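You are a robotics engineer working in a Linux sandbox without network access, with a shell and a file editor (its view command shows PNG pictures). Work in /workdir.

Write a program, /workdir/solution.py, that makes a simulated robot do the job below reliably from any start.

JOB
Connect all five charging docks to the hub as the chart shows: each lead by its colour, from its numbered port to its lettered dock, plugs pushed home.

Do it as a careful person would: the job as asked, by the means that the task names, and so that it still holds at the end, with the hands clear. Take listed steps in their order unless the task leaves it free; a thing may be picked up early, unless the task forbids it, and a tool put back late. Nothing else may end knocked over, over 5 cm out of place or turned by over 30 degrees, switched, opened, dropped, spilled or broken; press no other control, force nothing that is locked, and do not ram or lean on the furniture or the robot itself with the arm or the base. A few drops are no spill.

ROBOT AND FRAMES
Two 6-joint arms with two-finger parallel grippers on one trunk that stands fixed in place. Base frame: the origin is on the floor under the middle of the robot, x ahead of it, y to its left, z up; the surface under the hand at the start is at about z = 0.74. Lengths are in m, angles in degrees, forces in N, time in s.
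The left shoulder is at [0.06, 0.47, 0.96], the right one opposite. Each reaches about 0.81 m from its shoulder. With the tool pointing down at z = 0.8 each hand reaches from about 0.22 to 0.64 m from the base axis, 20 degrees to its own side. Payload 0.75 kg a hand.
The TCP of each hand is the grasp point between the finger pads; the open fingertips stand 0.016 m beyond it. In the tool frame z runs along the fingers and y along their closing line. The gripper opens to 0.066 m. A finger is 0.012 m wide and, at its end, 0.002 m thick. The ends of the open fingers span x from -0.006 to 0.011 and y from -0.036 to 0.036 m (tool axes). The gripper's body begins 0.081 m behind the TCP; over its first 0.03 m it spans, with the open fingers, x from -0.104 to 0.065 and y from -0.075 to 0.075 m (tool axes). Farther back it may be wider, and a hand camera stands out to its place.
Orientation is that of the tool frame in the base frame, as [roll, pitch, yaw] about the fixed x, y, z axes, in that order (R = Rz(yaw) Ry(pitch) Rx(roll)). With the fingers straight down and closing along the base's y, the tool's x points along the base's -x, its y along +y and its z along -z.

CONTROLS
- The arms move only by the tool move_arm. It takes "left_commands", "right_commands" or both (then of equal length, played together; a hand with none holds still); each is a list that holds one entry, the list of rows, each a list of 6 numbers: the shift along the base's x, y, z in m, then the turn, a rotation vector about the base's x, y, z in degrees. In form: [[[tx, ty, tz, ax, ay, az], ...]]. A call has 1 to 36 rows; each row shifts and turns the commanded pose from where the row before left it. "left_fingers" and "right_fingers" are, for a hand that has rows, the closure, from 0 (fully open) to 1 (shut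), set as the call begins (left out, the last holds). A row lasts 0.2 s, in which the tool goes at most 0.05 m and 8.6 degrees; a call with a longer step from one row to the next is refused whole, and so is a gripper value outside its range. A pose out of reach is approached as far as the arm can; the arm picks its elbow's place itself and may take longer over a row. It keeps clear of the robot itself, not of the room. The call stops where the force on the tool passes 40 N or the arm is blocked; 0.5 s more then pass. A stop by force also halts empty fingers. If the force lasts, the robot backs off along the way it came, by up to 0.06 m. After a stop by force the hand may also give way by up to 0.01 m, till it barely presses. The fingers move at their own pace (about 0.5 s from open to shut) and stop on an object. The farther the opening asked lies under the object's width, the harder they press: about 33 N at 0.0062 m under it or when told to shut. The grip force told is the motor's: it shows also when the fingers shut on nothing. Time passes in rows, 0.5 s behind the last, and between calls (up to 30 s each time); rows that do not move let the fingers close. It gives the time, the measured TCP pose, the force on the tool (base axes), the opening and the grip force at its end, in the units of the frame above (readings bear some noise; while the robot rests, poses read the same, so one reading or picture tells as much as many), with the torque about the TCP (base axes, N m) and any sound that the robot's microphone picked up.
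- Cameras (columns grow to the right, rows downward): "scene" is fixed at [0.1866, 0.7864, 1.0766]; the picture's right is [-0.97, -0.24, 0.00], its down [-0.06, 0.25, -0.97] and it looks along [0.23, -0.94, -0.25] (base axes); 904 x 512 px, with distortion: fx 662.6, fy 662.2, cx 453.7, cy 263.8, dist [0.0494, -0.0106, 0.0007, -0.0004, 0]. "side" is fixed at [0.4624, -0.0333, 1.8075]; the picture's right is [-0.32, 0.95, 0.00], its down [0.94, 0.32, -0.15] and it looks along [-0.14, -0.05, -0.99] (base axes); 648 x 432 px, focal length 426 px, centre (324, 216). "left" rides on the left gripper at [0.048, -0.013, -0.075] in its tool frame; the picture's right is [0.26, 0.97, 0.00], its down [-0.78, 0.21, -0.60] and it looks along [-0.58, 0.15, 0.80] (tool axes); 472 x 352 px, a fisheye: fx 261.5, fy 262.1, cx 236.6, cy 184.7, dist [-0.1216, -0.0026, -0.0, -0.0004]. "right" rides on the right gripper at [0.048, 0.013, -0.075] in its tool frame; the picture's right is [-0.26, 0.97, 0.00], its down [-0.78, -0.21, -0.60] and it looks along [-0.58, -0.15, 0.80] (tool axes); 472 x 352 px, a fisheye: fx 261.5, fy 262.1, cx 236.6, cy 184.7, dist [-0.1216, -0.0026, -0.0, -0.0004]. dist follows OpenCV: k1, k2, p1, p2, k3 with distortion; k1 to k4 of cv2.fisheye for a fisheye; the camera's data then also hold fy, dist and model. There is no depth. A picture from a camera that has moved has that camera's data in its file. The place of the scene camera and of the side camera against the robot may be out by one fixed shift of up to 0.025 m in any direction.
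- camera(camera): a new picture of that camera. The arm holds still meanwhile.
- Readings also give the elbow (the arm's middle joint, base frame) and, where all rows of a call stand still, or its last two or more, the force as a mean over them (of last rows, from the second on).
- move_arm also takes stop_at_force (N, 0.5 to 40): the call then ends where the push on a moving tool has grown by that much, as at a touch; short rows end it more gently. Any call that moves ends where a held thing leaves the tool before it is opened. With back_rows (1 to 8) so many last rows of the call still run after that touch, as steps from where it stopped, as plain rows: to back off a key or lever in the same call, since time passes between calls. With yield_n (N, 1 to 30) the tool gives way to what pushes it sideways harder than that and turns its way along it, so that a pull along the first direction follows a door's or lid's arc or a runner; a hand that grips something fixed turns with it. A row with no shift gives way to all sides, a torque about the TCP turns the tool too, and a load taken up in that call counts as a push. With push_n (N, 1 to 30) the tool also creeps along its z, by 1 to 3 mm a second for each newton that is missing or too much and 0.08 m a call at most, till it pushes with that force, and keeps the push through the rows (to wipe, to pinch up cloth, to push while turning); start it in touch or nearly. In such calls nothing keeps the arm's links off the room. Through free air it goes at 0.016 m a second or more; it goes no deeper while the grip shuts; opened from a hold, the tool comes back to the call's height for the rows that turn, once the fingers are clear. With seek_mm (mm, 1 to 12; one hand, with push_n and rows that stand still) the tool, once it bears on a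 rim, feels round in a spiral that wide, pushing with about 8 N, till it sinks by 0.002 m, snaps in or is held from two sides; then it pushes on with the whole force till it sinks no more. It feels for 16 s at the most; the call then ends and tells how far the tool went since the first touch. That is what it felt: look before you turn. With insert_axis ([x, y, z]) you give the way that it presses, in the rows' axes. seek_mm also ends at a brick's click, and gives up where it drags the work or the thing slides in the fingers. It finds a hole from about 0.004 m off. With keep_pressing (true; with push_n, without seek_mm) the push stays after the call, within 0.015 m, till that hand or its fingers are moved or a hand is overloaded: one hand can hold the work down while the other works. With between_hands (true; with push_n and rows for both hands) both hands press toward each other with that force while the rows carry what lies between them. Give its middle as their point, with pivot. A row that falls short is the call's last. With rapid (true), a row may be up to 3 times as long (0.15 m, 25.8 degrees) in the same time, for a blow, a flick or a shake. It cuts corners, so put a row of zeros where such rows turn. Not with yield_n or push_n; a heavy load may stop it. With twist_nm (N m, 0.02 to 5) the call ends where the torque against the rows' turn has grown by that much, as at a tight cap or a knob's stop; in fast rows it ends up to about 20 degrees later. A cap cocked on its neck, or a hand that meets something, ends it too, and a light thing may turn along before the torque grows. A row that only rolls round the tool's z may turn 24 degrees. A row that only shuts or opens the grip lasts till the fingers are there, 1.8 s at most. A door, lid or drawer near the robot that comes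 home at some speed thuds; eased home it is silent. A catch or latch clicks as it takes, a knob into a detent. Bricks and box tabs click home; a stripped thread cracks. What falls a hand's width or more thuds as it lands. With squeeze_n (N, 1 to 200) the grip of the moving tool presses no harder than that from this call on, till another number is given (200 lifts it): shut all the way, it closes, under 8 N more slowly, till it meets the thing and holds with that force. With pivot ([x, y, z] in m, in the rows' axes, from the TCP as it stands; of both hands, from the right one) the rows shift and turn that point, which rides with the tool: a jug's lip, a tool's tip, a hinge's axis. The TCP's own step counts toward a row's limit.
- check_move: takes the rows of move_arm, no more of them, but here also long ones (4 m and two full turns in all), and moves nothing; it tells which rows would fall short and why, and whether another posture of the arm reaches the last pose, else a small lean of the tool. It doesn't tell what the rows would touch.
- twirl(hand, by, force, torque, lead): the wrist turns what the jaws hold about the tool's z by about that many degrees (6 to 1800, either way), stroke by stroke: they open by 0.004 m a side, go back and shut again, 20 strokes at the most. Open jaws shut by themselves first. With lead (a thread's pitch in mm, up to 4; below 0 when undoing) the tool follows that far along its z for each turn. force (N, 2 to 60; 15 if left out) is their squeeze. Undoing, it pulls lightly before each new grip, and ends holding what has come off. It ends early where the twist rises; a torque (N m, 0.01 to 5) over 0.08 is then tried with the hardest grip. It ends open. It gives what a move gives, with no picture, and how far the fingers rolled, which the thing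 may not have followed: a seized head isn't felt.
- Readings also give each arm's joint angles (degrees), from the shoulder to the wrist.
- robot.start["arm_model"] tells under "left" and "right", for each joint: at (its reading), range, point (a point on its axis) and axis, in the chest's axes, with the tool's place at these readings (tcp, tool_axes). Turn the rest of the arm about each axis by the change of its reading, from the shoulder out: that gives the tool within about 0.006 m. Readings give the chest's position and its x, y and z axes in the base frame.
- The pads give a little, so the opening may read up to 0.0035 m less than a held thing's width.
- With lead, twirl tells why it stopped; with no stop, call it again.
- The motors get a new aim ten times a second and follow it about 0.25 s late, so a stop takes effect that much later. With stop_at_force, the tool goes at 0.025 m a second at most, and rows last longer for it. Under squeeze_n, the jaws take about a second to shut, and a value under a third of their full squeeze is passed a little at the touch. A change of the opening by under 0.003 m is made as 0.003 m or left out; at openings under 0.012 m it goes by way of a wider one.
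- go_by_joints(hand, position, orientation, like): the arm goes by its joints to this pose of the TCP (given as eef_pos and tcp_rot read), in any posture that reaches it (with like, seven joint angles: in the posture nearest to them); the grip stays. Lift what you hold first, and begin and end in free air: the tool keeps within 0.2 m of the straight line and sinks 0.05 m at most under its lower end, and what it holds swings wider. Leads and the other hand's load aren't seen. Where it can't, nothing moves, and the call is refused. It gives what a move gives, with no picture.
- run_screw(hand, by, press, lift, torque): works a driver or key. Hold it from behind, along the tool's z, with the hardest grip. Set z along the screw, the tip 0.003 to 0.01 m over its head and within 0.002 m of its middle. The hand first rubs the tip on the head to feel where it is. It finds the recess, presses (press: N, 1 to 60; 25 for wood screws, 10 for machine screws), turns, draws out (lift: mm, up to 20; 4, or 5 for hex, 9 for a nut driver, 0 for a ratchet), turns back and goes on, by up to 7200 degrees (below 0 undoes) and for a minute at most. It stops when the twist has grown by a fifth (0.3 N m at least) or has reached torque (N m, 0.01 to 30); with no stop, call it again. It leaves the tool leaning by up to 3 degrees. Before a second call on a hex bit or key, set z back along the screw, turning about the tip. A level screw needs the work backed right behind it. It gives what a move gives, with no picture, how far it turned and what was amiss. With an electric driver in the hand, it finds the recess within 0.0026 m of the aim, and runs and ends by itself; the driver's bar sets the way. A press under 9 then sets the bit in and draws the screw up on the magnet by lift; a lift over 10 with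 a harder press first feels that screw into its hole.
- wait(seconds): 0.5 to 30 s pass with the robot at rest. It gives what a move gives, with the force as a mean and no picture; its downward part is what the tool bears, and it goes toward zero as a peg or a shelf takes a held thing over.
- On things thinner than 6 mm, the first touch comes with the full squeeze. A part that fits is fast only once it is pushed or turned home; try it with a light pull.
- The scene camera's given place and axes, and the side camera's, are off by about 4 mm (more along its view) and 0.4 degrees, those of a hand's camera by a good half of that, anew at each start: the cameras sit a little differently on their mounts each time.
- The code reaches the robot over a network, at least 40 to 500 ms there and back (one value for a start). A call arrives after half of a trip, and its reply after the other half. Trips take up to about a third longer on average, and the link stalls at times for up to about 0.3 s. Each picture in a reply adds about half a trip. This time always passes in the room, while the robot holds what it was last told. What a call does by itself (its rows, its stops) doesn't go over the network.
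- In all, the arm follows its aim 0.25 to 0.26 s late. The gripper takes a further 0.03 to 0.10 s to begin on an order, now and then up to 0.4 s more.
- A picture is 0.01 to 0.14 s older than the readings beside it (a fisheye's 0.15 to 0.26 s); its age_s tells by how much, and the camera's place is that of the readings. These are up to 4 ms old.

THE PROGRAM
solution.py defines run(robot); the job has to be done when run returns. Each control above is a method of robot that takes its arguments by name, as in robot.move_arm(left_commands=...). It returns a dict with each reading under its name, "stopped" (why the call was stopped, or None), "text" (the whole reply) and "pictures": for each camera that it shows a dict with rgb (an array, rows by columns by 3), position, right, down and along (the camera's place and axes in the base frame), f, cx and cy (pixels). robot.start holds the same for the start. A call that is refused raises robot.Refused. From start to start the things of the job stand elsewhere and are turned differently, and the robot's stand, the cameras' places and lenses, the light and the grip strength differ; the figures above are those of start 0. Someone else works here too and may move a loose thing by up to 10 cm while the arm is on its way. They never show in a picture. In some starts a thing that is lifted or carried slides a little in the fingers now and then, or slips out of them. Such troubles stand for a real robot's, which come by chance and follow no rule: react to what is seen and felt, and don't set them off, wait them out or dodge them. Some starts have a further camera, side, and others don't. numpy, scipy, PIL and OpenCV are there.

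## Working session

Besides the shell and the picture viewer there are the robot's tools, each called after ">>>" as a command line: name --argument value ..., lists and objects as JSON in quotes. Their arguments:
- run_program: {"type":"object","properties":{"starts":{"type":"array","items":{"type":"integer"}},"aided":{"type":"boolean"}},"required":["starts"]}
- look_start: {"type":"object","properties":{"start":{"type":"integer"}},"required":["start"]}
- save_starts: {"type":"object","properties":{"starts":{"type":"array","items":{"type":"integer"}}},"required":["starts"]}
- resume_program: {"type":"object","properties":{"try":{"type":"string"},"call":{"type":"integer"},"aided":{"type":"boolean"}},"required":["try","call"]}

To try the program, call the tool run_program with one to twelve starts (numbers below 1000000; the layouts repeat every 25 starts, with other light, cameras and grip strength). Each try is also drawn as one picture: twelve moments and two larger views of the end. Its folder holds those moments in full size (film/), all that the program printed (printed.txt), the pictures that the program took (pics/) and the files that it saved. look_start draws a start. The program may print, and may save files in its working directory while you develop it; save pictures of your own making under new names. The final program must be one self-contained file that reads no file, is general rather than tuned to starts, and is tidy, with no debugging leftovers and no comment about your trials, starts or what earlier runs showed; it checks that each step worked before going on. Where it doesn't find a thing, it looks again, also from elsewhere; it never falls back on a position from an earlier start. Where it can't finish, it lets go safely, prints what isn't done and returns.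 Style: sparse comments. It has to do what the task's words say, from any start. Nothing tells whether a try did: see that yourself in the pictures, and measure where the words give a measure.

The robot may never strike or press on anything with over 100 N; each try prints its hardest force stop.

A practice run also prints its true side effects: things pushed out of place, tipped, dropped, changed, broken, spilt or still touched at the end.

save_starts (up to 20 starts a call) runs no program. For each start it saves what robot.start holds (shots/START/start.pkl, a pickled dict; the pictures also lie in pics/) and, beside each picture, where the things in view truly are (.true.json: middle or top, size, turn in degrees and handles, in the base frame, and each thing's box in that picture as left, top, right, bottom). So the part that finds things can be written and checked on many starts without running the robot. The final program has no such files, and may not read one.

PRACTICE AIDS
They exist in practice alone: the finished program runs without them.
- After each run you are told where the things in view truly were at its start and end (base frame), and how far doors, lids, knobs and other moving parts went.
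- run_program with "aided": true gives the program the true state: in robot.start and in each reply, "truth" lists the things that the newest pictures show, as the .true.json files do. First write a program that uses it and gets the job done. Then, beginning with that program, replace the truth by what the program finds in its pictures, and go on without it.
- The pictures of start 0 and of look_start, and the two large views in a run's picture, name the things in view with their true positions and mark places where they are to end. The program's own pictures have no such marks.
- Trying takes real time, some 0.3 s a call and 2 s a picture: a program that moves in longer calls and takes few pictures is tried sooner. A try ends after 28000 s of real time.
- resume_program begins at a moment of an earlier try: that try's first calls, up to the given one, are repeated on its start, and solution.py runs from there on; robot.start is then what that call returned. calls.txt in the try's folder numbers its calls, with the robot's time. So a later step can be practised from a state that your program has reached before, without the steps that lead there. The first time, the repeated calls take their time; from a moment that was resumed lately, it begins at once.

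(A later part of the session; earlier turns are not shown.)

```bash
cd /workdir; cat src/j_job.py
```

```text
# ---------------------------------------------------------------- the job

class Job(Workplace):
    def __init__(self, robot):
        super().__init__(robot)
        self.upper, self.known_inserters, self.known_takers = {}, {}, {}

    def errands(self, plug):
        return [Errand(self, arm, plug, pitch) for pitch in PITCHES for arm in self.arms]

    def inserters(self, plug):
        if plug not in self.known_inserters:
            self.known_inserters[plug] = [errand for errand in self.errands(plug) if errand.ease_in() > 0.1]
        return self.known_inserters[plug]

    def takers(self, plug):
        """The errands that can take a plug up as it lies: by its body if possible, or else by its cable."""
        def able(errands):
            for errand in errands:
                errand.ease = errand.ease_at(plug.seen.pose)
            return [errand for errand in errands if errand.ease > 0.1]

        if plug.seen and plug not in self.known_takers:
            direct = able(self.errands(plug))
            tugs = (able([Tug(self, arm, plug, pitch, length, skew) for pitch in PITCHES for arm in self.arms])
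                    for length, skew in Tug.GRIPS if self.snags(plug, self.trail(plug, plug.seen.pose, length)) < 15)
            self.known_takers[plug] = direct if direct and not plug.covered else next(filter(None, tugs), direct)
        return self.known_takers.get(plug, [])

    def scan_from(self, x, y, z, pitch):
        arm = max(self.arms, key=lambda arm: arm.sign * y + 0.02 * (arm not in self.parked))
        pose = tool_pose((x, y, z), 0, pitch)
        return self.scan(arm, pose, Arm.OPEN) if self.leeway(arm, pose) > -0.1 else None

    def search(self, plug, looks):
        """Looks for a plug, first near where it was."""
        ys, near = self.bench.places()[:, 1], self.pose_of(plug)[:2, 3]
        stations = [(x, y, z) for x, z in ((0.33, 0.9), (0.26, 0.88), (0.4, 0.87))
                    for y in np.arange(ys.min() - 0.15 + 0.03 * (plug.failures % 3), ys.max() + 0.2, 0.09)]
        stations.sort(key=lambda station: np.hypot(station[0] + 0.05 - near[0], station[1] - near[1]))
        for station in stations[:looks]:
            if not (plug.seen and plug.seen.score > 0.66):
                self.scan_from(*station, (15 if abs(station[1]) < 0.2 else 5) * DEG)

    def examine_crossings(self, planner):
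        """Looks which lead lies on top wherever a plug lies within another lead."""
        for first, second in itertools.combinations([lead[0] for lead in planner.leads], 2):
            inside = [end for lead, other in ((first, second), (second, first)) for end in (lead, lead.partner)
                      if outside(hull(planner.area(other)), self.pose_of(end)[:2, 3]) < 0.022]
            evidence = 0
            for x, aside in ((0.25, 0), (0.3, 0.04), (0.25, -0.04)):
                if inside and abs(evidence) < 0.4:
                    plan = self.scan_from(x, np.mean([behind(self.pose_of(end), 0.1)[1] for end in inside]) + aside, 0.86, 5 * DEG)
                    evidence += plan.overlap(first.colour, second.colour) if plan else 0
            if inside: note("crossing", first.colour, second.colour, f"{evidence:.2f}")  # dev
            if abs(evidence) > 0.1:
                self.upper[frozenset((first.colour, second.colour))] = (first if evidence > 0 else second).colour

    def handle(self, planner, errand, spot):
        """Carries a plug to its socket, or to the pose spot on the table."""
        plug = errand.plug
        note(plug, plug.label, errand.arm.side + "tug" * isinstance(errand, Tug), round(errand.pitch / DEG), "from", plug.seen.place * 1000, round(heading(plug.seen.pose) / DEG), "via", None if spot is None else (spot[:2, 3] * 1000, round(heading(spot) / DEG)))  # dev
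        try:
            errand.take()
            planner.note_lift(plug)
            self.cables[plug.colour][:], self.sharpness[:], plug.covered = 0, 2.2, False
            if spot is None:
                errand.insert()
            else:
                plug.tried.append(spot[1, 3])
                errand.lay(spot)
        except Moved:
            raise
        except Trouble:
            self.recover(errand)
            raise

    def recover(self, errand):
        """Lays a plug that is still in the hand back where it was, or else lifts the empty hand clear."""
        arm, plug, tool = errand.arm, errand.plug, self.bench.true(errand.arm)
        if errand.grasp is not None and errand.origin is not None and errand.holds():
            self.move(arm, shifted(tool, min(0, self.bench.front() - 0.05 - tool[0, 3]) * X), step=0.012, free=False)
            return errand.lay(errand.origin)
        if errand.origin is not None and not plug.home:
            plug.last = errand.shape.lying(*tool[:2, 3], facing(tool))
            plug.home = np.linalg.norm(tool[:3, 3] - self.socket(plug)) < 0.06
        plug.doubted = plug.home
        errand.let_go(Errand.TIGHT_MARGIN)
        self.scan(arm)

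    def verify(self, plug):
        """Looks closely whether a plug is home, and presses it in if it stands out."""
        errand = easiest(self.errands(plug), Errand.ease_in)
        tool, colouring = grasp_pose(plug.shape, self.seated(plug), errand.pitch), 0
        for back, aside in ((0.02, 0), (0.035, 0.025), (0.01, -0.02)):
            view = self.scan(errand.arm, shifted(backed(tool, back, 0.05), aside * errand.arm.sign * Y), 0.04).view
            gap, colouring = self.gap(view, plug), colouring + self.colouring(view, plug) / 3
            if gap is not None and gap < 2.2 * MM:
                break
        plug.doubted = False
        if gap is None and colouring < 0.5:
            plug.home, plug.last = False, self.seated(plug, -0.04)
            raise Trouble(f"{plug} has come out")
        if gap is not None and gap > 2.2 * MM:
            plug.failures += 1
            try:
                errand.push_home(gap)
            except Trouble:
                self.recover(errand)
                raise

    def step(self, planner, plug):
        """Makes the next move toward connecting a plug."""
        for other in self.plugs:
            if not other.home and not other.seen and (other is plug or other.failures < 2):
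                self.search(other, 40 if other is plug else 5)
                other.failures += not other.seen
        self.known_takers = {}
        move = planner.next_move()
        if not move:
            plug.seen, plug.tried = None, []
            raise Trouble(f"{plug} cannot be taken up")
        self.handle(planner, move.errand, move.spot)
        overhead()  # dev

    def work_through(self, planner):
        """Goes on till every plug is home or given up; tells whether any had to be moved."""
        moved = False
        for _ in range(80):
            popped = any("pop" in arm.heard for arm in self.arms)
            for arm in self.arms:
                arm.heard.clear()
            for plug in self.plugs:
                plug.doubted = plug.home and (plug.doubted or popped)
            doubted = [plug for plug in self.plugs if plug.doubted and not plug.given_up]
            plug = min(doubted, key=lambda plug: self.socket(plug)[1]) if doubted else planner.next_plug()
            if overtime(): return False  # dev
            if plug is None:
                break
            try:
                if doubted:
                    self.verify(plug)
                else:
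                    moved = True
                    self.step(planner, plug)
            except Trouble as trouble:
                print(trouble)
                plug.failures += 0.25 if isinstance(trouble, Moved) else 1
        return moved

    def connect(self):
        """Connects the leads, then looks over all plugs again till nothing is left to put right."""
        for plug in self.plugs:
            self.search(plug, 6)
        planner = Planner(self)
        self.examine_crossings(planner)
        self.work_through(planner)
        for _ in range(3):
            for plug in self.plugs:
                plug.doubted, plug.failures = plug.home, min(plug.failures, Plug.PATIENCE / 2)
            if not self.work_through(planner):
                return


def run(robot):
    job = Job(robot)
    try:
        job.survey()
        job.connect()
    except Trouble as trouble:
        print(trouble)
    for arm in job.arms:
        try:
            job.park(arm)
        except Trouble as trouble:
            print(trouble)
    for plug in job.plugs:
        if not plug.home or plug.doubted:
            print(f"not done: {plug} is not home")
```

```bash
cd /workdir; cat src/g_place.py
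```

```text
# ---------------------------------------------------------------- what is where

class Plug:
    PATIENCE = 8

    def __init__(self, colour, kind):
        self.colour, self.kind, self.shape = colour, kind, SHAPES[kind]
        self.partner = self.part = self.offset = self.label = self.seen = self.last = None
        self.home = self.doubted = self.covered = False
        self.failures, self.asides, self.tugs, self.tried = 0, 0, 0, []

    @property
    def given_up(self):
        return self.failures >= self.PATIENCE

    def __str__(self):
        return f"the {self.colour} lead's {self.kind} plug"


def hull_points(corners, count):
    """Points along all lines between the corners."""
    shares = np.linspace(0, 1, count)[:, None]
    return np.concatenate([a + shares * (b - a) for k, a in enumerate(corners) for b in corners[:k]])


class Workplace:
    """Keeps track of the hub, the docks, the plugs and the cables, and moves the arms between them."""
    CRUISE = 0.825
    BODY = np.mgrid[-104:66:13, -75:76:12.5, -81:-112:-30].reshape(3, -1).T * MM

    def __init__(self, robot):
        self.arms = [Arm(robot, side) for side in ("left", "right")]
        self.bench = Bench(self.arms)
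        self.plugs = [Plug(colour, kind) for colour in TINTS for kind in SHAPES]
        for index, plug in enumerate(self.plugs):
            plug.partner = self.plugs[index ^ 1]
        self.cables = {colour: np.zeros(Plan.GRID.shape[:2], np.float32) for colour in TINTS}
        self.sharpness = np.full(Plan.GRID.shape[:2], 2.2, np.float32)
        self.neutral, self.unseen, self.parked = {}, set(self.arms), set()

    def socket(self, plug):
        return self.bench.places()[plug.part] + plug.offset

    def seated(self, plug, depth=None):
        """The plug's pose when it is home, or with its tip that deep in its socket."""
        return frame(self.socket(plug) + (plug.shape.travel if depth is None else depth) * X - plug.shape.tip)

    def pose_of(self, plug):
        """Where a plug is, or else where it most likely is."""
        if plug.home:
            return self.seated(plug)
        known = [pose for pose in (plug.last, plug.partner.last) if pose is not None]
        return known[0] if known else self.seated(plug, -0.1)

    def standing(self):
        return self.bench.bodies() + [transform(self.seated(plug), body) for plug in self.plugs if plug.home
                                      for body in plug.shape.bodies]

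    def clearance(self, tool, width, plugs=True):
        """The hand's distance from the hub, the docks, the plugs in them and the chart behind."""
        points = np.concatenate([transform(tool, self.BODY)] + [hull_points(side, 8) for side in fingers(tool, width)[:2]])
        bodies = self.standing() if plugs else self.bench.bodies()
        outside = [np.maximum(np.maximum(body.min(0) - points, points - body.max(0)), 0) for body in bodies]
        return min(np.linalg.norm(outside, axis=2).min(), self.bench.front() + 0.11 - points[:, 0].max())

    def leeway(self, arm, *poses):
        """How easily the arm truly takes these poses, up to 1; below 0 it cannot."""
        if max(arm.chain.stretch(pose) for pose in poses) > Chain.REACH + 0.03:
            return -1
        return min([arm.chain.leeway(self.bench.reading_for(arm, pose), arm.rest) for pose in poses] + [1])

    def move(self, arm, *poses, **options):
        self.parked.discard(arm)
        arm.move(*[self.bench.reading_for(arm, pose) for pose in poses], **options)

    def creep(self, arm, pose, rows=2, free=True):
        arm.creep(self.bench.reading_for(arm, pose), rows, free)

    def travel(self, arm, pose, opening=None):
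        """Goes to a pose over everything that lies on the table, with the other arm out of the way."""
        for other in self.arms:
            if other is not arm and other not in self.parked:
                self.park(other)
        self.fly(arm, pose, opening)

    def fly(self, arm, pose, opening=None):
        now, way = self.bench.true(arm), []
        change = twist(now, pose)
        if np.linalg.norm(change[:2]) > 0.03 or np.linalg.norm(change[3:]) > 15 * DEG:
            way = [shifted(end, (min(0, self.bench.front() - 0.06 - end[0, 3]) if self.bench.parts else 0, 0,
                                 max(0, self.CRUISE - end[2, 3]))) for end in (now, pose)]
            if arm.flipped:
                self.move(arm, way[0], shifted(way[0], 0.08 * Z), free=False)
                arm.unflip()
            way[1:1] = arm.chain.stages(*way, arm.rest)
            way = [end for end in way if min(np.linalg.norm(twist(end, other)[:3]) for other in (now, pose)) > 3 * MM]
        self.move(arm, *way, pose, opening=opening, still=1)

    def park(self, arm):
        self.fly(arm, tool_pose((0.33, 0.38 * arm.sign, 0.98), 0, 5 * DEG), Arm.OPEN)
        self.parked.add(arm)

    def look(self, arm, held=None):
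        """A picture that corrects the hand's pose; held is what hides part of it, in the tool's frame."""
        view = arm.view()
        self.bench.advance(view)
        free = view.free
        if held:
            view.free = free * ~view.cover([transform(self.bench.true(arm), body) for body in held], 3)
        if not self.bench.parts:
            self.bench.find_hub(view)
        else:
            self.bench.track(view, tries=4000 if arm in self.unseen else 1000)
        if view.tracked:
            self.unseen.discard(arm)
        view.free = free
        keep(self, view)  # dev
        return view

    def chart_table(self, view):
        """Notes the cables and the loose plugs that a view shows, and gives its plan."""
        plan = Plan(view, self.bench.front(), self.standing())
        if plan.neutral is not None:
            self.neutral[view.arm] = plan.neutral
        clear = plan.valid & (plan.detail > self.sharpness)
        self.sharpness[clear] = np.minimum(plan.detail[clear], 3.2)
        for colour, layer in plan.colours.items():
            self.cables[colour][clear] = layer[clear]
            self.note_plugs(plan, colour)
        return plan

    def note_plugs(self, plan, colour):
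        loose = [plug for plug in self.plugs if plug.colour == colour and not plug.home]
        fresh = [new for new in (plan.plugs(colour) if loose else []) if not self.in_socket(new, plan.view)]
        trust = {new: new.trust for new in fresh}
        for old in [plug.seen for plug in loose if plug.seen and not plan.overlooks(plug.seen)]:
            same = [new for new in fresh if np.linalg.norm(new.place - old.place) < 0.02]
            if not same:
                trust[old] = old.trust * (0.55 if any(new.kind == old.kind for new in fresh) else 0.97)
            elif same[0].trust < 0.7 * old.trust:
                trust.pop(same[0], None)
                trust[old] = old.trust
        for plug in loose:
            plug.seen = None
        for sighting in sorted(trust, key=trust.get, reverse=True)[:len(loose)]:
            plug = min((plug for plug in loose if not plug.seen), key=lambda plug: plug.kind != sighting.kind)
            plug.seen, plug.last = sighting, sighting.pose

    def in_socket(self, sighting, view):
        """Whether what seems to lie on the table is a plug that is home."""
        sight = unit(sighting.place - view.eye)
        return any(np.linalg.norm(np.cross(self.seated(plug)[:3, 3] - view.eye, sight)) < 0.02
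                   for plug in self.plugs if plug.home and plug.colour == sighting.colour)

    def scan(self, arm, pose=None, opening=None):
        if pose is not None:
            self.travel(arm, pose, opening)
        plan = self.chart_table(self.look(arm))
        for plug in self.plugs:
            if plug.home and plan.view.tracked and self.colouring(plan.view, plug) < 0.25:
                plug.doubted = True
        return plan

    def colouring(self, view, plug):
        """How much of its colour shows where a plug is when home; 1 if that place is not in plain sight."""
        top = transform(self.seated(plug), np.mgrid[-12:9:2, -3:4:3, 3:4].reshape(3, -1).T * MM)
        if np.linalg.norm(top[0] - view.eye) > 0.2 or not view.shows(top).all():
            return 1
        return likeness(sample(view.rgb, view.project(top)), self.neutral[view.arm], plug.colour).mean()

    def gap(self, view, plug):
        """How far a plug stands out from being home; None if it does not show at its socket."""
        spread = [3 * MM, 0.7 * MM, 0.5 * MM, 1 * DEG, 1.5 * DEG, 1.5 * DEG]
        fits = [fit_plug(view, self.neutral[view.arm], plug.colour, plug.kind, shifted(self.seated(plug), -out * MM * X),
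                         spread, reaches=(4, 3, 2, 2)) for out in (0, 3.5, 7)]
        pose, share = max(fits, key=lambda fit: fit[1])
        note("  gap", plug.colour, plug.kind, f"share {share:.2f} colour {self.colouring(view, plug):.2f}", (pose - self.seated(plug))[:3, 3] * 1000)  # dev
        mark(view, plug, pose)  # dev
        return self.seated(plug)[0, 3] - pose[0, 3] if share > 0.35 else None

    def clutter(self, colour, lying, half=20):
        """Square millimetres of a lead on a lying plug or where the fingers come down beside it."""
        points = transform(lying, np.mgrid[-12:13, -half:half + 1, :1].reshape(3, -1).T * MM)
        return float(sample(self.cables[colour], Plan.cells(points)).sum())

    def cover(self, plug, lying):
        """Square millimetres of cable that lie on a plug, or that its own lead has where the fingers come down."""
        cells = np.mgrid[-13:17, -19:20, :1].reshape(3, -1).T * MM
        beside, cells = np.abs(cells[:, 1]) - plug.shape.width / 2, Plan.cells(transform(lying, cells))
        return sum(sample(layer, cells[beside > 5 * MM if colour == plug.colour else beside < -2.5 * MM]).sum()
                   for colour, layer in self.cables.items())

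    def snags(self, plug, pose):
        """Square millimetres of other leads between the fingers when they come down on a plug's cable."""
        cells = Plan.cells(transform(pose, np.mgrid[-8:9, -10:11, :1].reshape(3, -1).T * MM))
        return sum(sample(layer, cells).sum() for colour, layer in self.cables.items() if colour != plug.colour)

    def trail(self, plug, lying, length):
        """The pose of a plug's cable at this length from the plug's middle."""
        pose, ahead = lying @ frame(-0.023 * X), np.mgrid[-13:-3:2, -1:2, :1].reshape(3, -1).T * MM
        count = max(1, round((length - 0.023) / 0.005))
        for _ in range(count):
            bends = [pose @ frame(turn=rot(bend * DEG * Z)) for bend in (0, -6, 6, -12, 12)]
            pose = max(bends, key=lambda bend: sample(self.cables[plug.colour], Plan.cells(transform(bend, ahead))).sum())
            pose = pose @ frame((0.023 - length) / count * X)
        return pose

    def survey(self):
        """Finds the hub and the docks, reads their labels and the chart, and gives each plug its socket."""
        for arm in self.arms:
            self.park(arm)
            arm.mount = fit_mount(arm.picture(), arm.nominal)
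        views, chart = [], None
        for ahead, aside, rise in ((0, 0, 0), (0.03, 0.06, -0.03), (-0.02, -0.05, 0.02), (0.05, 0.12, -0.05)):
            for arm in self.arms:
                for x, y, z, pitch in ((0.33, 0.06, 0.93, 35), (0.38, 0.05, 0.95, 70), (0.31, 0.05, 0.93, 20),
                                       (0.33, 0.22, 0.93, 25), (0.33, 0.38, 0.93, 20)):
                    if pitch > 60 and (chart or not self.bench.parts):
                        continue
                    self.travel(arm, tool_pose((x + ahead, (y + aside) * arm.sign, z + rise), 0, pitch * DEG))
                    view = self.look(arm)
                    if pitch > 60:
                        chart = read_chart(view, self.bench.front() + 0.135)
                    elif view.tracked:
                        self.bench.find_docks(view)
                        views.append(view)
                    if pitch < 60 and arm not in self.unseen:
                        self.chart_table(view)
            sockets = self.name_sockets(views)
            if chart and sockets:
                for plug in self.plugs:
                    plug.label = chart[plug.colour][plug.kind == Dock.KIND]
                    plug.part, plug.offset = sockets[plug.label]
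                return
        raise Trouble("the hub, the docks and the chart could not all be made out")

    def name_sockets(self, views):
        """For each label its part and the socket's place on that; None while that is in doubt.

        A dock whose label fits no letter is forgotten, so that it is looked for anew.
        """
        scores, sockets = {}, {}
        for index, (part, place) in enumerate(zip(self.bench.parts, self.bench.places())):
            for number, socket in enumerate(part.SOCKETS):
                seen = [label for view in views for label in label_scores(view, part, place + socket)]
                weights = [rows * max(fit.max(), 0.01) ** 3 for fit, rows in seen]
                scores[index, number] = np.average([fit for fit, _ in seen], 0, weights) if seen else np.zeros(len(part.LABELS))
        note("labels", np.array([np.sort(s)[-2:] * 100 for s in scores.values()]).round().ravel())  # dev
        wrong = [index for (index, _), fit in scores.items() if self.bench.parts[index] is Dock and fit.max() < 0.62]
        for index in wrong[::-1]:
            self.bench.drop(index)
        if wrong or len(self.bench.parts) <= len(Dock.LABELS):
            return None
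        for part in (Hub, Dock):
            keys = [key for key in scores if self.bench.parts[key[0]] is part]
            names = assignment(np.array([scores[key] for key in keys]))
            if names is None:
                return None
            sockets.update({part.LABELS[name]: (index, part.SOCKETS[number]) for (index, number), name in zip(keys, names)})
        return sockets
```

```bash
cd /workdir; cat src/h_hand.py
```

```text
# ---------------------------------------------------------------- handling one plug

PAD = np.array([3.5, 0, 10]) * MM
PITCHES = np.radians([22, 28, 34, 15, 40, 8, 0, 46]).tolist()


def grasp_pose(shape, lying, pitch):
    """The tool's pose with the pads on the middle of a lying plug and the fingertips on the table."""
    pad, corner = transform(tool_pose((0, 0, 0), 0, pitch), [PAD, TIP_NEAR * MM])
    return lying @ tool_pose((-pad[0], 0, -corner[2] - shape.lift), 0, pitch)


def backed(tool, back, up):
    yaw = facing(tool)
    return shifted(tool, (-back * np.cos(yaw), -back * np.sin(yaw), up))


def easiest(errands, ease):
    """The errand that is easiest both to take up and by the given measure; None if none can be done."""
    rated = [(min(errand.ease, ease(errand)), errand) for errand in errands]
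    rated = [(min(value, 0.45) - 1.3 * abs(errand.pitch - PITCHES[0]), errand) for value, errand in rated if value > 0.1]
    return max(rated, key=lambda pair: pair[0])[1] if rated else None


class Errand:
    """One arm takes one plug from the table, and plugs it in or lays it down elsewhere."""
    HOVER = 0.025, 0.06
    MARGIN, TIGHT_MARGIN = 15 * MM, 9 * MM

    def __init__(self, work, arm, plug, pitch):
        self.work, self.arm, self.plug, self.pitch = work, arm, plug, pitch
        self.bench, self.shape = work.bench, plug.shape
        self.origin = self.taken = self.grasp = None
        self.ease = 1

    def tool_on(self, lying):
        return grasp_pose(self.shape, lying, self.pitch)

    def ease_at(self, lying, berth=2.5 * MM):
        """The arm's leeway for taking the plug up there; -1 if the hand has no room."""
        tool = self.tool_on(lying)
        leeway = self.work.leeway(self.arm, tool, backed(tool, *self.HOVER))
        poses = [backed(tool, back, up) for back, up in ((0, 0), (0, 0.02), self.HOVER) if leeway > -0.3]
        return leeway if all(self.work.clearance(pose, self.shape.width + self.TIGHT_MARGIN) > berth for pose in poses) else -1

    def ease_in(self):
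        deep, home, back = (self.tool_on(self.work.seated(self.plug, depth)) for depth in (0.012, None, -0.03))
        return self.work.leeway(self.arm, deep, back) + 0.1 if self.work.clearance(home, self.shape.width, False) > 3 * MM else -1

    def clutter(self, lying):
        return sum(self.work.clutter(colour, lying) for colour in TINTS if colour != self.plug.colour)

    def opening(self, lying):
        partner = self.plug.partner.seen
        cramped = (self.clutter(lying) > 10 or partner and np.linalg.norm(partner.place - lying[:3, 3]) < 0.04
                   or self.work.clearance(self.tool_on(lying), self.shape.width + self.MARGIN) < 3 * MM)
        return self.shape.width + (self.TIGHT_MARGIN if cramped else self.MARGIN)

    def locate(self, lying, back, up):
        """Looks at the lying plug from above the fingers' place on it, and gives its pose."""
        if self.ease_at(lying, 0.5 * MM) < -0.2:
            raise Moved(f"{self.plug} has to be taken another way")
        before = self.plug.seen
        plan = self.work.scan(self.arm, backed(self.tool_on(lying), back, up), self.opening(lying))
        seen = self.plug.seen
        if plan.neutral is None or not seen or np.linalg.norm(seen.place - before.place) > 0.025:
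            raise Moved(f"{self.plug} is not where it was")
        fits = [fit_plug(plan.view, plan.neutral, self.plug.colour, self.plug.kind,
                         self.shape.lying(*seen.place[:2], heading(seen.pose), roll * DEG),
                         [3 * MM, 3 * MM, 1.5 * MM, (2 + abs(roll) / 3) * DEG, 2 * DEG, 6 * DEG])
                for roll in ((0, -25, 25) if self.plug.kind == "flat" else (0,))]
        pose, share = max(fits, key=lambda fit: fit[1] + (0.25 if self.plug.colour == "white" else 0.1) * (fit is fits[0]))
        roll = 0 if pose is fits[0][0] else np.arcsin(pose[2, 1])
        note("  locate", seen.kind, f"score {seen.score:.2f} det {seen.detail:.1f} share {share:.2f} clutter {self.clutter(pose):.0f}", pose[:3, 3] * 1000, heading(pose) / DEG, "roll", roll / DEG, "moved", (pose[:3, 3] - before.place) * 1000)  # dev
        mark(plan.view, self.plug, pose)  # dev
        if seen is before and share < 0.5:
            self.plug.seen = None
            raise Moved(f"{self.plug} does not show from close by")
        return self.shape.lying(*pose[:2, 3], heading(pose), roll) if share > 0.4 else seen.pose

    def take(self):
        lying = self.locate(self.locate(self.plug.seen.pose, *self.HOVER), 0, 0.018)
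        note("  cover", f"{self.work.cover(self.plug, lying):.0f}")  # dev
        if self.work.cover(self.plug, lying) > 18 and not self.plug.covered and self.plug.tugs < 4:
            self.plug.covered = True
            raise Moved(f"a cable lies across {self.plug}")
        tool = self.tool_on(lying)
        tool = shifted(tool, abs(tool[2, 1]) * (self.arm.width - 0.8 * self.shape.width) / 2 * Z)
        self.come_down(tool)
        self.close_on(lying)
        self.origin, self.plug.seen = lying, None
        self.work.move(self.arm, backed(tool, 0.004, 0.012), backed(tool, 0.02, 0.045), step=0.02, still=1)
        self.inspect()

    def come_down(self, tool):
        self.work.move(self.arm, shifted(tool, 7 * MM * Z), step=0.008)
        self.work.creep(self.arm, shifted(tool, -1.5 * MM * Z), 3, free=False)
        note("  down", twist(tool, self.bench.true(self.arm))[:3] * 1000, self.arm.force)  # dev
        if self.bench.true(self.arm)[2, 3] - tool[2, 3] > 4.5 * MM:
            raise Trouble(f"the fingers have come down on something beside {self.plug}")
        if self.arm.force[2] > 9:
            self.arm.relieve((self.arm.force[2] - 5) * Z)
            note("  eased", twist(tool, self.bench.true(self.arm))[:3] * 1000, self.arm.force)  # dev

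    def close_on(self, lying):
        tool, ahead = self.bench.true(self.arm), lying[:3, 0]
        ideal = grasp_pose(self.shape, np.eye(4), np.arcsin(tool[:3, 2] @ ahead))
        along = (lying[:3, 3] - tool[:3, 3]) @ ahead + ideal[0, 3]
        self.taken = self.grasp = inverse(ideal) @ frame(along * X)
        self.arm.grip(0)
        if not self.holds():
            self.grasp = None
            raise Trouble(f"the grip on {self.plug} is not right ({self.arm.width / MM:.1f} mm)")

    def holds(self):
        return abs(self.arm.width - (self.shape.width - 1.2 * MM)) < 1.4 * MM

    def inspect(self):
        """Finds by a picture how the plug sits between the fingers."""
        if not self.holds():
            raise Trouble(f"{self.plug} has slipped from the fingers")
        view = self.work.look(self.arm, [transform(self.grasp, body) for body in self.shape.bodies + [self.shape.stub]])
        tool = self.bench.true(self.arm)
        view.free[view.cover([transform(tool @ self.grasp, self.shape.rear)], 4)] = 1

        def fit(start, spread, reaches):
            return fit_plug(view, self.work.neutral[self.arm], self.plug.colour, self.plug.kind, tool @ self.taken,
                            np.multiply(spread, [MM] * 3 + [DEG] * 3), tool @ start, reaches)

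        pose, share = fit(self.grasp, (1.5, 0.3, 0.4, 1, 1.2, 1), (5, 3, 2, 2))
        if share < 0.6:
            starts = [self.grasp @ frame((x * MM, 0, z * MM)) for x in (-4, 0, 4) for z in (-3, 0, 3)]
            fits = [fit(start, (4, 0.4, 3, 1, 8, 1.5), (7, 5, 3, 2, 2)) for start in starts]
            slid, better = max(((slid, better - self.unlikely(inverse(tool) @ slid)) for slid, better in fits), key=lambda f: f[1])
            note("  wide", f"{share:.2f} {better:.2f}", twist(np.eye(4), inverse(tool @ self.taken) @ slid) / ([MM] * 3 + [DEG] * 3))  # dev
            if better > share + 0.15:
                pose, share, self.taken = slid, better, inverse(tool) @ slid
        note("  inspect", f"share {share:.2f}", twist(np.eye(4), inverse(tool @ self.taken) @ pose) / ([MM] * 3 + [DEG] * 3), f"w {self.arm.width * 1000:.1f}")  # dev
        mark(view, self.plug, pose)  # dev
        if share < 0.25:
            raise Trouble(f"{self.plug} does not show between the fingers")
        self.grasp = inverse(tool) @ pose

    def unlikely(self, grasp):
        """White hardly stands out from a dock, so a fit that has such a plug tipped or risen counts for less."""
        change = inverse(self.grasp) @ grasp
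        return (self.plug.colour == "white") * (abs(change[2, 0]) / (25 * DEG) + max(0, change[2, 3]) / (30 * MM))

    def tool_for(self, pose):
        """The tool's pose that gives the held plug this place and direction."""
        tool = pose @ inverse(self.grasp)
        if self.plug.kind == "round":
            tool = pose @ frame(turn=rot(-np.arcsin(tool[2, 1]) * X)) @ inverse(self.grasp)
        return tool

    def tip(self, q=None):
        """Where the held plug's tip is from the mouth of its socket."""
        tool = self.bench.tool(self.arm, self.arm.q if q is None else q)[0]
        return transform(tool @ self.grasp, self.shape.tip) - self.work.socket(self.plug)

    def at(self, depth, aside):
        return self.tool_for(shifted(self.work.seated(self.plug, depth), aside * (0, 1, 1)))

    def approach(self, depth, aside):
        """A pose on the way in, which slants so that the shoulder keeps turning."""
        return self.at(depth, aside + 0.2 * (depth + 2 * MM) * self.arm.sign * Y)

    def next_aim(self, touches):
        """The likeliest place of the socket, given where the tip has met the housing and where it has entered."""
        grid = np.mgrid[:1, -6:6.1:0.25, -6:6.1:0.25].reshape(3, -1).T * MM
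        belief = (1 + ((grid[:, 1:] / (1.0 * MM, 1.2 * MM)) ** 2).sum(1) / 4) ** -3
        for q, entered in touches:
            near = ramp(np.linalg.norm((grid - self.tip(q))[:, 1:] / (1.2, 1), axis=1), 1.4 * MM, 0.6 * MM)
            belief *= 0.1 + near if entered else 1.07 - near
        return grid[blur(belief.reshape(49, 49), 3).argmax()]

    def push_in(self, aside, entered=False):
        """Presses ahead, lightly at first and firmly once the tip has entered; tells whether it has.

        The hand tends to rise under the push, which would tip the plug between the fingers, so it also bears down.
        """
        tips = []
        self.arm.heard.discard("snap")
        for push in (4, 12, 17, 21, 24, 27, 30, 32):
            tip = self.tip()
            level = tips[min(1, len(tips) - 1)] if tips else tip
            down = self.shape.rise * (push - 4) + 2.5 * np.clip((tip - level)[2] / MM, -2, 2)
            line = (0, tip[1], level[2]) if entered else aside
            pose, ahead = (self.bench.reading_for(self.arm, self.at(tip[0] + on, np.array(line))) for on in (0, 5 * MM))
            self.arm.press(pose, push * unit(ahead[:3, 3] - pose[:3, 3]) - down * Z)
            note("    push", push, self.tip() * 1000, self.arm.force, "SNAP" * ("snap" in self.arm.heard), (self.arm.stopped or "")[:60])  # dev
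            tips.append(self.tip())
            advance = tips[-1][0] - tips[0][0]
            entered = entered or advance > 0.8 * MM or (push > 4 and tips[-1][0] > 3 * MM)
            if "snap" in self.arm.heard or self.arm.stopped or not self.holds() or tips[-1][0] > self.shape.travel + 6 * MM:
                break
            if not entered and (push > 12 or push == 12 and advance < 0.3 * MM):
                break
        return entered

    def insert(self):
        touches, aside, jams = [], np.zeros(3), 0
        stretched = ramp(self.arm.chain.stretch(self.at(0, aside)), 0.53, 0.56)
        lead = np.array([0, 0.9 * stretched * self.arm.sign, 0.5]) * MM
        for _ in range(8):
            if self.work.leeway(self.arm, self.at(0, aside)) < -0.3:
                raise Trouble(f"{self.plug} sits askew between the fingers")
            if not touches:
                self.work.travel(self.arm, self.approach(-0.028, 3 * MM * Z))
                self.inspect()
            self.work.move(self.arm, self.approach(-0.012, aside + lead), step=0.008, still=1)
            self.inspect()
            aside = self.next_aim(touches)
            for depth in (-8, -4):
                self.work.creep(self.arm, self.approach(depth * MM, aside + lead))
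            note("   aim", aside * 1000, "tip", self.tip() * 1000, "lead", lead * 1000, stretched)  # dev
            if np.linalg.norm((self.tip() - aside)[1:]) > 8 * MM:
                raise Trouble(f"something holds {self.plug} back")
            self.work.creep(self.arm, self.approach(2 * MM, aside + lead), 3, free=False)
            note("   touch", self.tip() * 1000)  # dev
            touch, miss = self.arm.q, (self.tip() - aside) * (0, 1, 1)
            entered = self.push_in(aside + lead / 2)
            here = self.tip()
            if "snap" in self.arm.heard or not self.holds():
                return self.finish()
            touches.append((touch, entered))
            jams += entered
            lead = np.clip(lead - 0.35 * np.clip(miss, -2 * MM, 2 * MM), -2.5 * MM, 2.5 * MM)
            aside = self.next_aim(touches)
            self.work.move(self.arm, self.at(-0.004, here), self.approach(-0.022, aside), step=0.012, free=False)
            if jams > 2 or entered and abs(here[2] - self.tip(touch)[2]) > 3 * MM:
                break
        raise Trouble(f"{self.plug} does not go into its socket")

    def finish(self):
        """Eases off, lets go and looks whether the plug has stayed home."""
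        self.work.creep(self.arm, self.bench.true(self.arm), free=False)
        note("   home", self.tip() * 1000, self.arm.force)  # dev
        self.plug.home = True
        self.let_go(self.TIGHT_MARGIN)
        gap = self.work.gap(self.work.scan(self.arm).view, self.plug)
        self.plug.doubted = gap is None or gap > 2.2 * MM

    def push_home(self, gap):
        """Takes hold of a plug that stands out of its socket and presses it in."""
        standing = shifted(self.work.seated(self.plug), -gap * X)
        tool = self.tool_on(standing)
        self.work.move(self.arm, backed(tool, 0.004, 0.016), opening=self.shape.width + self.TIGHT_MARGIN)
        self.work.move(self.arm, backed(tool, 0.002, 0.005), step=0.008)
        self.work.creep(self.arm, tool, free=False)
        self.close_on(standing)
        self.push_in(self.tip(), entered=True)
        self.finish()

    def let_go(self, margin):
        self.arm.grip(self.shape.width + margin)
        self.grasp, tool = None, self.bench.true(self.arm)
        self.work.move(self.arm, backed(tool, 0.004, 0.016), backed(tool, 0.02, 0.05), step=0.015, still=1, free=False)

    def lay(self, lying):
        tool = self.tool_on(lying)
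        self.work.travel(self.arm, shifted(tool, 0.03 * Z))
        self.work.look(self.arm, [transform(self.grasp, body) for body in self.shape.bodies + [self.shape.stub]])
        if not self.holds():
            raise Trouble(f"{self.plug} has slipped from the fingers")
        lowest = min(transform(tool, TIP_NEAR * MM)[2], transform(tool @ self.grasp, self.shape.grip)[:, 2].min())
        self.work.move(self.arm, shifted(tool, (TABLE + 0.5 * MM - lowest) * Z), step=0.012, free=False)
        self.let_go(self.MARGIN)
        self.plug.last = lying
        self.work.scan(self.arm)


class Tug(Errand):
    """An errand that takes a plug by its cable, where the fingers cannot get at the plug itself, and draws it out."""
    GRIPS = [(0.027, 0), (0.04, 0), (0.04, -25), (0.04, 25), (0.06, 0), (0.085, 0)]

    def __init__(self, work, arm, plug, pitch, length, skew):
        super().__init__(work, arm, plug, pitch)
        self.length, self.skew = length, skew * DEG
        self.follow(plug.seen.pose)

    def follow(self, lying):
        """Finds the place on the cable that the fingers are to take."""
        self.hold = inverse(lying) @ self.work.trail(self.plug, lying, self.length) @ frame(turn=rot(self.skew * Z))

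    def tool_on(self, lying):
        return super().tool_on(self.shape.lying(*(lying @ self.hold)[:2, 3], heading(lying @ self.hold)))

    def ease_in(self):
        return -1

    def opening(self, lying):
        return Arm.OPEN if self.work.clearance(backed(self.tool_on(lying), *self.HOVER), Arm.OPEN) > 8 * MM else 0.035

    def holds(self):
        return 1 * MM < self.arm.width < 9 * MM

    def take(self):
        lying = self.locate(self.plug.seen.pose, *self.HOVER)
        self.follow(lying)
        if self.ease_at(lying, 0.5 * MM) < -0.2 or self.work.snags(self.plug, lying @ self.hold) > 60:
            raise Moved(f"{self.plug} has to be taken another way")
        tool = self.tool_on(lying)
        self.plug.tugs += 1
        self.work.move(self.arm, backed(tool, 0, 0.018), opening=17 * MM)
        self.come_down(tool)
        self.arm.grip(0)
        note("  tug", self.length, self.skew / DEG, f"w {self.arm.width * 1000:.1f}")  # dev
        if not self.holds():
            raise Trouble(f"the grip on the cable of {self.plug} is not right")
        self.grasp, self.origin, self.plug.seen = inverse(tool) @ lying, lying, None
        self.work.move(self.arm, backed(tool, 0.004, 0.004), backed(tool, 0.04, 0.006), backed(tool, 0.045, 0.04), step=0.012)
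```

```bash
cd /workdir; cat src/i_order.py; cat dev.py; cat lg.sh; cat ov.py
```

```text
# ---------------------------------------------------------------- the order of moves

Move = namedtuple("Move", "errand spot ready", defaults=(None, 0))


def hull(*groups):
    return cv2.convexHull(np.float32(np.concatenate(groups) / MM))


def outside(region, place):
    """How far a place lies outside a convex region."""
    return -cv2.pointPolygonTest(region, (place[0] / MM, place[1] / MM), True) * MM


def behind(pose, distance):
    return pose[:2, 3] - distance * pose[:2, 0]


def tail(pose, length):
    return hull([pose[:2, 3], behind(pose, length)])


class Planner:
    """Chooses moves, each an errand and a spot on the table to lay its plug on, or None for the plug's socket.

    Leads with short ways come first, and flat plugs before round ones. Plugs that a lead would sweep or cover are set
    aside beforehand. Leads with long ways are walked, plug by plug, along the lane behind the finished ones.
    """
    LENGTH, TAIL, LEASH, LANE = 0.42, 0.06, 0.265, 0.205

    def __init__(self, work):
        self.work, self.lane, self.waiting = work, work.bench.front() - self.LANE, set()
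        self.leads = sorted(zip(work.plugs[::2], work.plugs[1::2]), key=lambda lead: sum(abs(self.way(plug)) for plug in lead))
        self.side = {plug: np.sign(work.pose_of(plug)[1, 3] - work.pose_of(plug.partner)[1, 3]) or 1 for plug in work.plugs}
        middle = tool_pose((self.lane, 0, TABLE), 0, PITCHES[0])
        self.reach = {arm: Chain.REACH + arm.chain.stretch(middle) - arm.chain.stretch(work.bench.reading_for(arm, middle))
                      for arm in work.arms}

    def way(self, plug):
        return self.work.socket(plug)[1] - self.work.pose_of(plug)[1, 3]

    def footprint(self, first, second):
        """The corners of the area that a lead takes up with its plugs in these poses."""
        depth = 0.19 * np.sqrt(max(0.1, 1 - (np.linalg.norm(first[:2, 3] - second[:2, 3]) / self.LENGTH) ** 2))
        return np.array([behind(pose, back) for pose in (first, second) for back in (-0.015, depth)])

    def area(self, plug):
        return self.footprint(self.work.pose_of(plug), self.work.pose_of(plug.partner))

    def claim(self, lead):
        """All that a lead will pass over until it is connected."""
        final = self.footprint(*map(self.work.seated, lead))
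        walked = not any(plug.home for plug in lead) and min(abs(self.way(plug)) for plug in lead) > 0.18
        return hull(self.area(lead[0]), final, final - (0.12 * walked, 0))

    def pull(self, plug, pose):
        """How far the other end of its lead is dragged when a plug is brought to a pose."""
        return np.linalg.norm(behind(pose, self.TAIL) - behind(self.work.pose_of(plug.partner), self.TAIL)) - self.LEASH

    def spare(self, errands, spot):
        """Roughly how much reach the best of the errands has left on a spot."""
        tools = {errand.pitch: tool_pose(spot[:3, 3] + 0.012 * Z, heading(spot), errand.pitch) for errand in errands}
        return max([self.reach[errand.arm] - errand.arm.chain.stretch(tools[errand.pitch]) for errand in errands] + [-1])

    def readiness(self, plug, spot):
        """From 0 to 1, how surely the plug can go straight from a spot to its socket, even if it swings a little."""
        errands = [errand for errand in self.work.inserters(plug) if self.spare([errand], spot) > 0]
        swung = [spot @ frame(turn=rot(swing * DEG * Z)) for swing in ((-22, -8, 8, 22) if plug.partner.home else (-10, 10))]
        return np.mean([next((1 for errand in errands if errand.ease_at(pose) > 0.25), 0) for pose in swung])

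    def spots(self, plug, xs):
        """Poses on the table, turned the way that the cable lets a plug lie there, each with what speaks against it."""
        work, ys, partner = self.work, self.work.bench.places()[:, 1], self.work.pose_of(plug.partner)
        others = [other for other in work.plugs if other is not plug and not other.home]
        arches = [hull(self.area(flat)) for flat, _ in self.leads if flat.home and flat.partner.home]
        litter = blur(sum(layer for colour, layer in work.cables.items() if colour != plug.colour), 11)
        for x in xs:
            for y in np.arange(max(ys.min() - 0.22, -0.56), min(ys.max() + 0.24, 0.56), 0.01):
                away = (x, y) - partner[:2, 3]
                chord, span = np.arctan2(away[1], away[0]), min(np.linalg.norm(away), 0.33)
                looped = plug.partner.home and self.side[plug] * away[1] < -0.03
                if plug.partner.home and not looped:
                    chord = self.side[plug] * (self.side[plug] * chord % (2 * np.pi))
                slack = 1 - span / self.LENGTH
                friction = (np.interp(span, (0.16, 0.21), (18, -12 if plug.partner.home else -4)) - 20 * looped) * DEG
                spot = plug.shape.lying(x, y, np.sign(chord) * max(0, abs(chord) - slack ** 0.5 * (2 + 0.3 * slack) - friction))
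                cost = 0.15 * looped + 4 * max(0, self.pull(plug, spot)) + 0.4 * sample(litter, Plan.cells(spot[:3, 3]))
                cost += sum(4 * max(0, 0.06 - np.linalg.norm(work.pose_of(other)[:2, 3] - (x, y))) for other in others)
                cost += 4 * max(0, 0.03 - outside(tail(spot, 0.1), partner[:2, 3]), 0.03 - outside(tail(partner, 0.1), (x, y)))
                cost += sum(3 * max(0, 0.025 - outside(arch, (x, y))) for arch in arches)
                yield cost, spot

    def overtakes(self, plug, spot, berth=0.0):
        partner = self.work.pose_of(plug.partner)[1, 3]
        return not plug.partner.home and (spot[1, 3] - partner) * np.sign(self.work.pose_of(plug)[1, 3] - partner) < berth

    def in_order(self, plug):
        """Whether a lead's ends lie the same way round as their sockets, so that they need not cross."""
        now, final = (place(plug)[1, 3] - place(plug.partner)[1, 3] for place in (self.work.pose_of, self.work.seated))
        return now * final > 0

    def best_move(self, plug, rated, worth):
        """The move to the best of the rated spots that an arm can bring the plug to; readiness counts by worth."""
        takers, best, move = self.work.takers(plug), np.inf, None
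        rated = [(cost, spot) for cost, spot in sorted(rated, key=lambda pair: pair[0]) if self.spare(takers, spot) > 0.012]
        for cost, spot in rated[:130 if plug.partner.home else 70]:
            if cost - worth < best:
                ready = self.readiness(plug, spot)
                for limit in (70, 45) if cost - worth * ready < best else ():
                    lying = plug.shape.lying(*spot[:2, 3], np.clip(heading(spot), -limit * DEG, limit * DEG))
                    errand = easiest(takers, lambda errand: errand.ease_at(lying))
                    if errand:
                        best, move = cost - worth * ready, Move(errand, lying, ready)
                    if errand or abs(heading(spot)) < 45 * DEG:
                        break
        return move

    def insertion(self, plug):
        errand = easiest(self.work.takers(plug), lambda errand: errand.ease_in())
        return errand and Move(errand)

    def walk(self, plug, berth=0.06):
        """A move along the lane that brings a plug nearer to its socket or within reach of the arm that serves it."""
        goal, tied, rated = self.work.socket(plug)[1], plug.partner.home, []
        for cost, spot in self.spots(plug, self.lane + np.array([-0.025, 0, 0.03] + [0.055] * tied)):
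            x, y = spot[:2, 3]
            if not self.overtakes(plug, spot, berth) and all(abs(y - tried) > (0.015 if tied else 0.035) for tried in plug.tried):
                cost += 0.1 * abs(y - goal) + 0.03 * abs(heading(spot)) if tied else abs(y - goal)
                rated.append((cost + 0.5 * abs(x - self.lane), spot))
        move = self.best_move(plug, rated, 0.3 if tied else 0.1)
        if move and (abs(move.spot[1, 3] - goal) < abs(self.way(plug)) - 0.04 or move.ready > 0.7 and not self.insertion(plug)):
            return move

    def advance(self, plug):
        """The next move of a plug, or of its lead's other end where that has to go first."""
        insertion, partner, seated = self.insertion(plug), plug.partner, self.work.seated(plug)
        follows = not partner.home and self.way(partner) * self.way(plug) > 0 and abs(self.way(partner)) > 0.15
        early = self.pull(plug, seated) > 0.025 or self.in_order(plug) and self.overtakes(plug, seated, -0.015)
        if insertion and not (follows and early):
            return insertion
        walkers = [partner, plug] if insertion else [plug] + [partner] * bool(follows)
        for walker in sorted(walkers, key=lambda walker: len(walker.tried)):
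            move = self.walk(walker)
            if move:
                return move
        move = insertion or not self.in_order(plug) and self.walk(plug, -1)
        if not move and not partner.home and self.pull(partner, self.work.seated(partner)) < 0.025:
            move = self.insertion(partner)
        return move or self.walk(plug, -1) or not partner.home and self.walk(partner, -1)

    def lies_under(self, plug, other):
        """Whether a plug's lead lies under that of another."""
        return (self.work.upper.get(frozenset((plug.colour, other.colour))) == other.colour
                and cv2.intersectConvexConvex(hull(self.area(plug)), hull(self.area(other)))[0] > 0)

    def in_the_way(self, move):
        """The loose plugs that a move would sweep or cover, the outermost first."""
        work, plug = self.work, move.errand.plug
        target = work.seated(plug) if move.spot is None else move.spot
        after = self.footprint(target, work.pose_of(plug.partner))
        found = [other for other in work.plugs if other.seen and other.colour != plug.colour and outside(
            hull(after) if self.lies_under(other, plug) else hull(after, self.area(plug)), other.seen.place) < 0.022]
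        if plug.partner.seen and move.spot is None and outside(tail(target, 0.14), plug.partner.seen.place) < 0.03:
            found.append(plug.partner)
        return sorted(found, key=lambda other: -abs(other.seen.place[1] - after[:, 1].mean()))

    def uncover(self, plug):
        """A move that draws another lead off to one side, so that lifting the plug will not hook the two together."""
        work = self.work
        for lead in self.leads:
            if (lead[0].colour in self.waiting or not self.lies_under(plug, lead[0])
                    or outside(hull(self.area(lead[0])), plug.seen.place) > 0.008):
                continue
            self.waiting.add(plug.colour)
            own = np.array([work.pose_of(end)[1, 3] for end in (plug, plug.partner)])
            side = np.sign(sum(work.pose_of(end)[1, 3] for end in lead) - own.sum() + 0.4 * self.way(lead[0]))
            near, far = sorted(lead, key=lambda end: side * work.pose_of(end)[1, 3])
            limits = {far: max(side * own) + 0.11, near: max(side * own) + 0.045}
            ends = [end for end in limits if end.seen and (end is near or side * end.seen.place[1] < limits[end] - 0.02)]
            for end in ends[::-1]:
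                if self.next_plug() in lead and side * work.socket(end)[1] > limits[end]:
                    return self.cleared(self.advance(end))
            for end in ends:
                return self.set_aside(end, lambda y: side * y > limits[end])

    def set_aside(self, plug, allowed=None):
        """A move that takes a plug out of the way of the leads before it, or first what lies on its lead."""
        work, here, due = self.work, plug.seen.place, self.next_plug()
        if plug.asides > 2:
            return None
        others = [other for other in work.plugs if other.seen and other.colour != plug.colour]
        rank = {lead[0].colour: rank for rank, lead in enumerate(self.leads)}
        move = self.uncover(plug)
        for other in sorted(others, key=lambda other: -abs(other.seen.place[1] - here[1])):
            if (not move and rank[other.colour] > rank[plug.colour] and self.lies_under(plug, other)
                    and outside(hull(self.area(plug)), other.seen.place) < 0.015):
                move = self.set_aside(other)
        if move:
            return move
        claims = [self.claim(lead) for lead in self.leads[:rank[plug.colour]] if not all(end.home for end in lead)]
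        if plug is due.partner and not allowed:
            claims.append(tail(work.seated(due), 0.14))
        tops = [hull(self.area(other)) for other in others if other.kind == "flat" and self.lies_under(plug, other)]
        rated = []
        for cost, spot in self.spots(plug, self.lane + np.array([-0.04, -0.02, 0, 0.04, 0.08, 0.12])):
            place, covered = spot[:2, 3], hull(self.footprint(spot, work.pose_of(plug.partner)))
            if not allowed or allowed(place[1]):
                cost += np.linalg.norm(place - here[:2]) + 0.12 * self.overtakes(plug, spot) + 0.03 * abs(heading(spot))
                cost += sum(6 * max(0, 0.04 - outside(claim, place)) for claim in claims)
                cost += 0.06 * sum(outside(top, place) < 0.01 for top in tops)
                cost += sum(0.2 if other.colour in self.waiting else 0.06 for other in others
                            if outside(covered, other.seen.place) < 0.015)
                rated.append((cost, spot))
        move = self.best_move(plug, rated, 0.04)
        if move and np.linalg.norm(move.spot[:2, 3] - here[:2]) > 0.015:
            plug.asides += 1
            return move

    def cleared(self, move):
        """The move, or one that has to come before it."""
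        first = move and self.uncover(move.errand.plug)
        for other in self.in_the_way(move) if move else []:
            if not first and other.colour not in self.waiting:
                first = self.set_aside(other)
        return first or move

    def next_plug(self):
        return next((plug for lead in self.leads for plug in lead if not plug.home and not plug.given_up), None)

    def next_move(self):
        self.waiting.clear()
        return self.cleared(self.advance(self.next_plug()))

    def note_lift(self, plug):
        """A lifted lead comes down on top of the others, unless it still runs under one."""
        plug.partner.tried = []
        for other, _ in self.leads:
            if other.colour != plug.colour and not self.lies_under(plug, other):
                self.work.upper[frozenset((plug.colour, other.colour))] = plug.colour


import pickle, time, traceback
np.set_printoptions(precision=1, suppress=True, linewidth=200)
DEV = dict(views=[], calls=0, time=0, over=[])
LIMIT = 1200


LOG = open("notes.txt", "w")
plain_print = print


def note(*words):
    plain_print(*[round(w, 1) if isinstance(w, float) else w for w in words], flush=True, file=LOG)


def print(*words):
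    note("##", *words)
    plain_print(f"{DEV['time']:.0f}", *words)


def overtime():
    return DEV["time"] > LIMIT


def overhead():
    try:
        rgb = DEV["robot"].camera(camera="side")["pictures"]["side"]["rgb"]
    except Exception:
        return
    DEV["calls"] += 1
    DEV["over"].append(rgb)
    note(f"      [over {len(DEV['over']) - 1}]")


def keep(work, view):
    view.index = len(DEV["views"])
    note(f"      [view {view.index} call {DEV['calls']} t {DEV['time']:.0f} {view.arm.side} fit {view.fit:.2f}]")
    DEV["views"].append(dict(pic=DEV["pic"], truth=DEV["truth"], side=view.arm.side, q=view.q, pose=view.pose, mount=view.arm.mount,
                             width=view.arm.width, tracked=view.tracked, state=work.bench.state.copy(), cov=work.bench.cov.astype(np.float32),
                             places=work.bench.places(), marks=[], home=[(p.colour, p.kind) for p in work.plugs if p.home],
                             seen={(p.colour, p.kind): p.seen.pose for p in work.plugs if p.seen}, neutral=work.neutral.get(view.arm)))


def mark(view, plug, pose):
    DEV["views"][view.index]["marks"].append((plug.colour, plug.kind, pose))


class Spy:
    def __init__(self, robot):
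        self.robot, self.start, self.Refused = robot, robot.start, robot.Refused
        DEV["robot"] = robot

    def camera(self, camera):
        reply = self.robot.camera(camera=camera)
        DEV["pic"], DEV["truth"] = reply["pictures"][camera], reply.get("truth")
        DEV["calls"] += 1
        return reply

    def go_by_joints(self, **options):
        print("      !! go_by_joints")
        return self.robot.go_by_joints(**options)

    def move_arm(self, **options):
        reply = self.robot.move_arm(**options)
        DEV["calls"] += 1
        DEV["time"] = reply.get("time", 0)
        for line in reply["text"].splitlines():
            if "heard" in line and "snap" not in line or "out of reach" in line:
                print("      !!", line)
        if reply.get("stopped"):
            side = "left" if "left_commands" in options else "right"
            note("      STOP", DEV["calls"], side, reply["stopped"], np.array(reply[side + "_eef_pos"]) * 1000, reply[side + "_joint angles"], reply[side + "_wrist_force"])
        return reply


plain_run = run


def run(robot):
    try:
        plain_run(Spy(robot))
    except Exception:
        traceback.print_exc()
        print(traceback.format_exc())
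    start = {k: v for k, v in robot.start.items()}
    pickle.dump(dict(views=DEV["views"], start=start, over=DEV["over"]), open("log.pkl", "wb"))
    print("calls", DEV["calls"], "time", DEV["time"], "cpu", time.process_time())
for r in "$@"; do echo == $r; grep -E "^the |^##|STOP|\[over" runs/$r/notes.txt | sed -E "s/the (\w)\w+ lead's (\w)\w+ plug/\1\2/; s/array//; s/[][()]//g; s/\.( |,|$)/\1/g; s/ +/ /g; s/ via None//; s/ 74[56] / /; s/ from//; s/ right / R/; s/ left / L/; s/stopped in row.*limit at//; s/ the readings are.*measured one//" | awk '/^ over/{printf " @%s",$2;next}/^ STOP/{printf " STOP%s",$2;next}{printf "\n%s",substr($0,1,100)}' | uniq ; echo; done
exec(open('/workdir/lib.py').read())
ims=[]
for a in sys.argv[2:]:
    run,idx=a.split(':'); D=load(run); O=D['over']
    for i in (range(len(O)) if idx=='all' else [int(i) for i in idx.split(',')]):
        pic=D['start']['pictures']['side']; P=np.moveaxis(np.mgrid[0.60:0.14:-0.0018,0.56:-0.56:-0.0018,0.745:0.746][...,0],0,-1)-pic['position']
        u=(P@pic['right'])/(P@pic['along'])*pic['f']+pic['cx']; v=(P@pic['down'])/(P@pic['along'])*pic['f']+pic['cy']
        im=cv2.remap(np.ascontiguousarray(O[i][...,::-1]),np.float32(u),np.float32(v),cv2.INTER_CUBIC); cv2.putText(im,f'{run[4:]}:{i}',(4,250),0,0.5,(0,255,255),2); im[:2]=0; im[:,:2]=0; ims.append(im)
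show(ims,int(sys.argv[1]))
```

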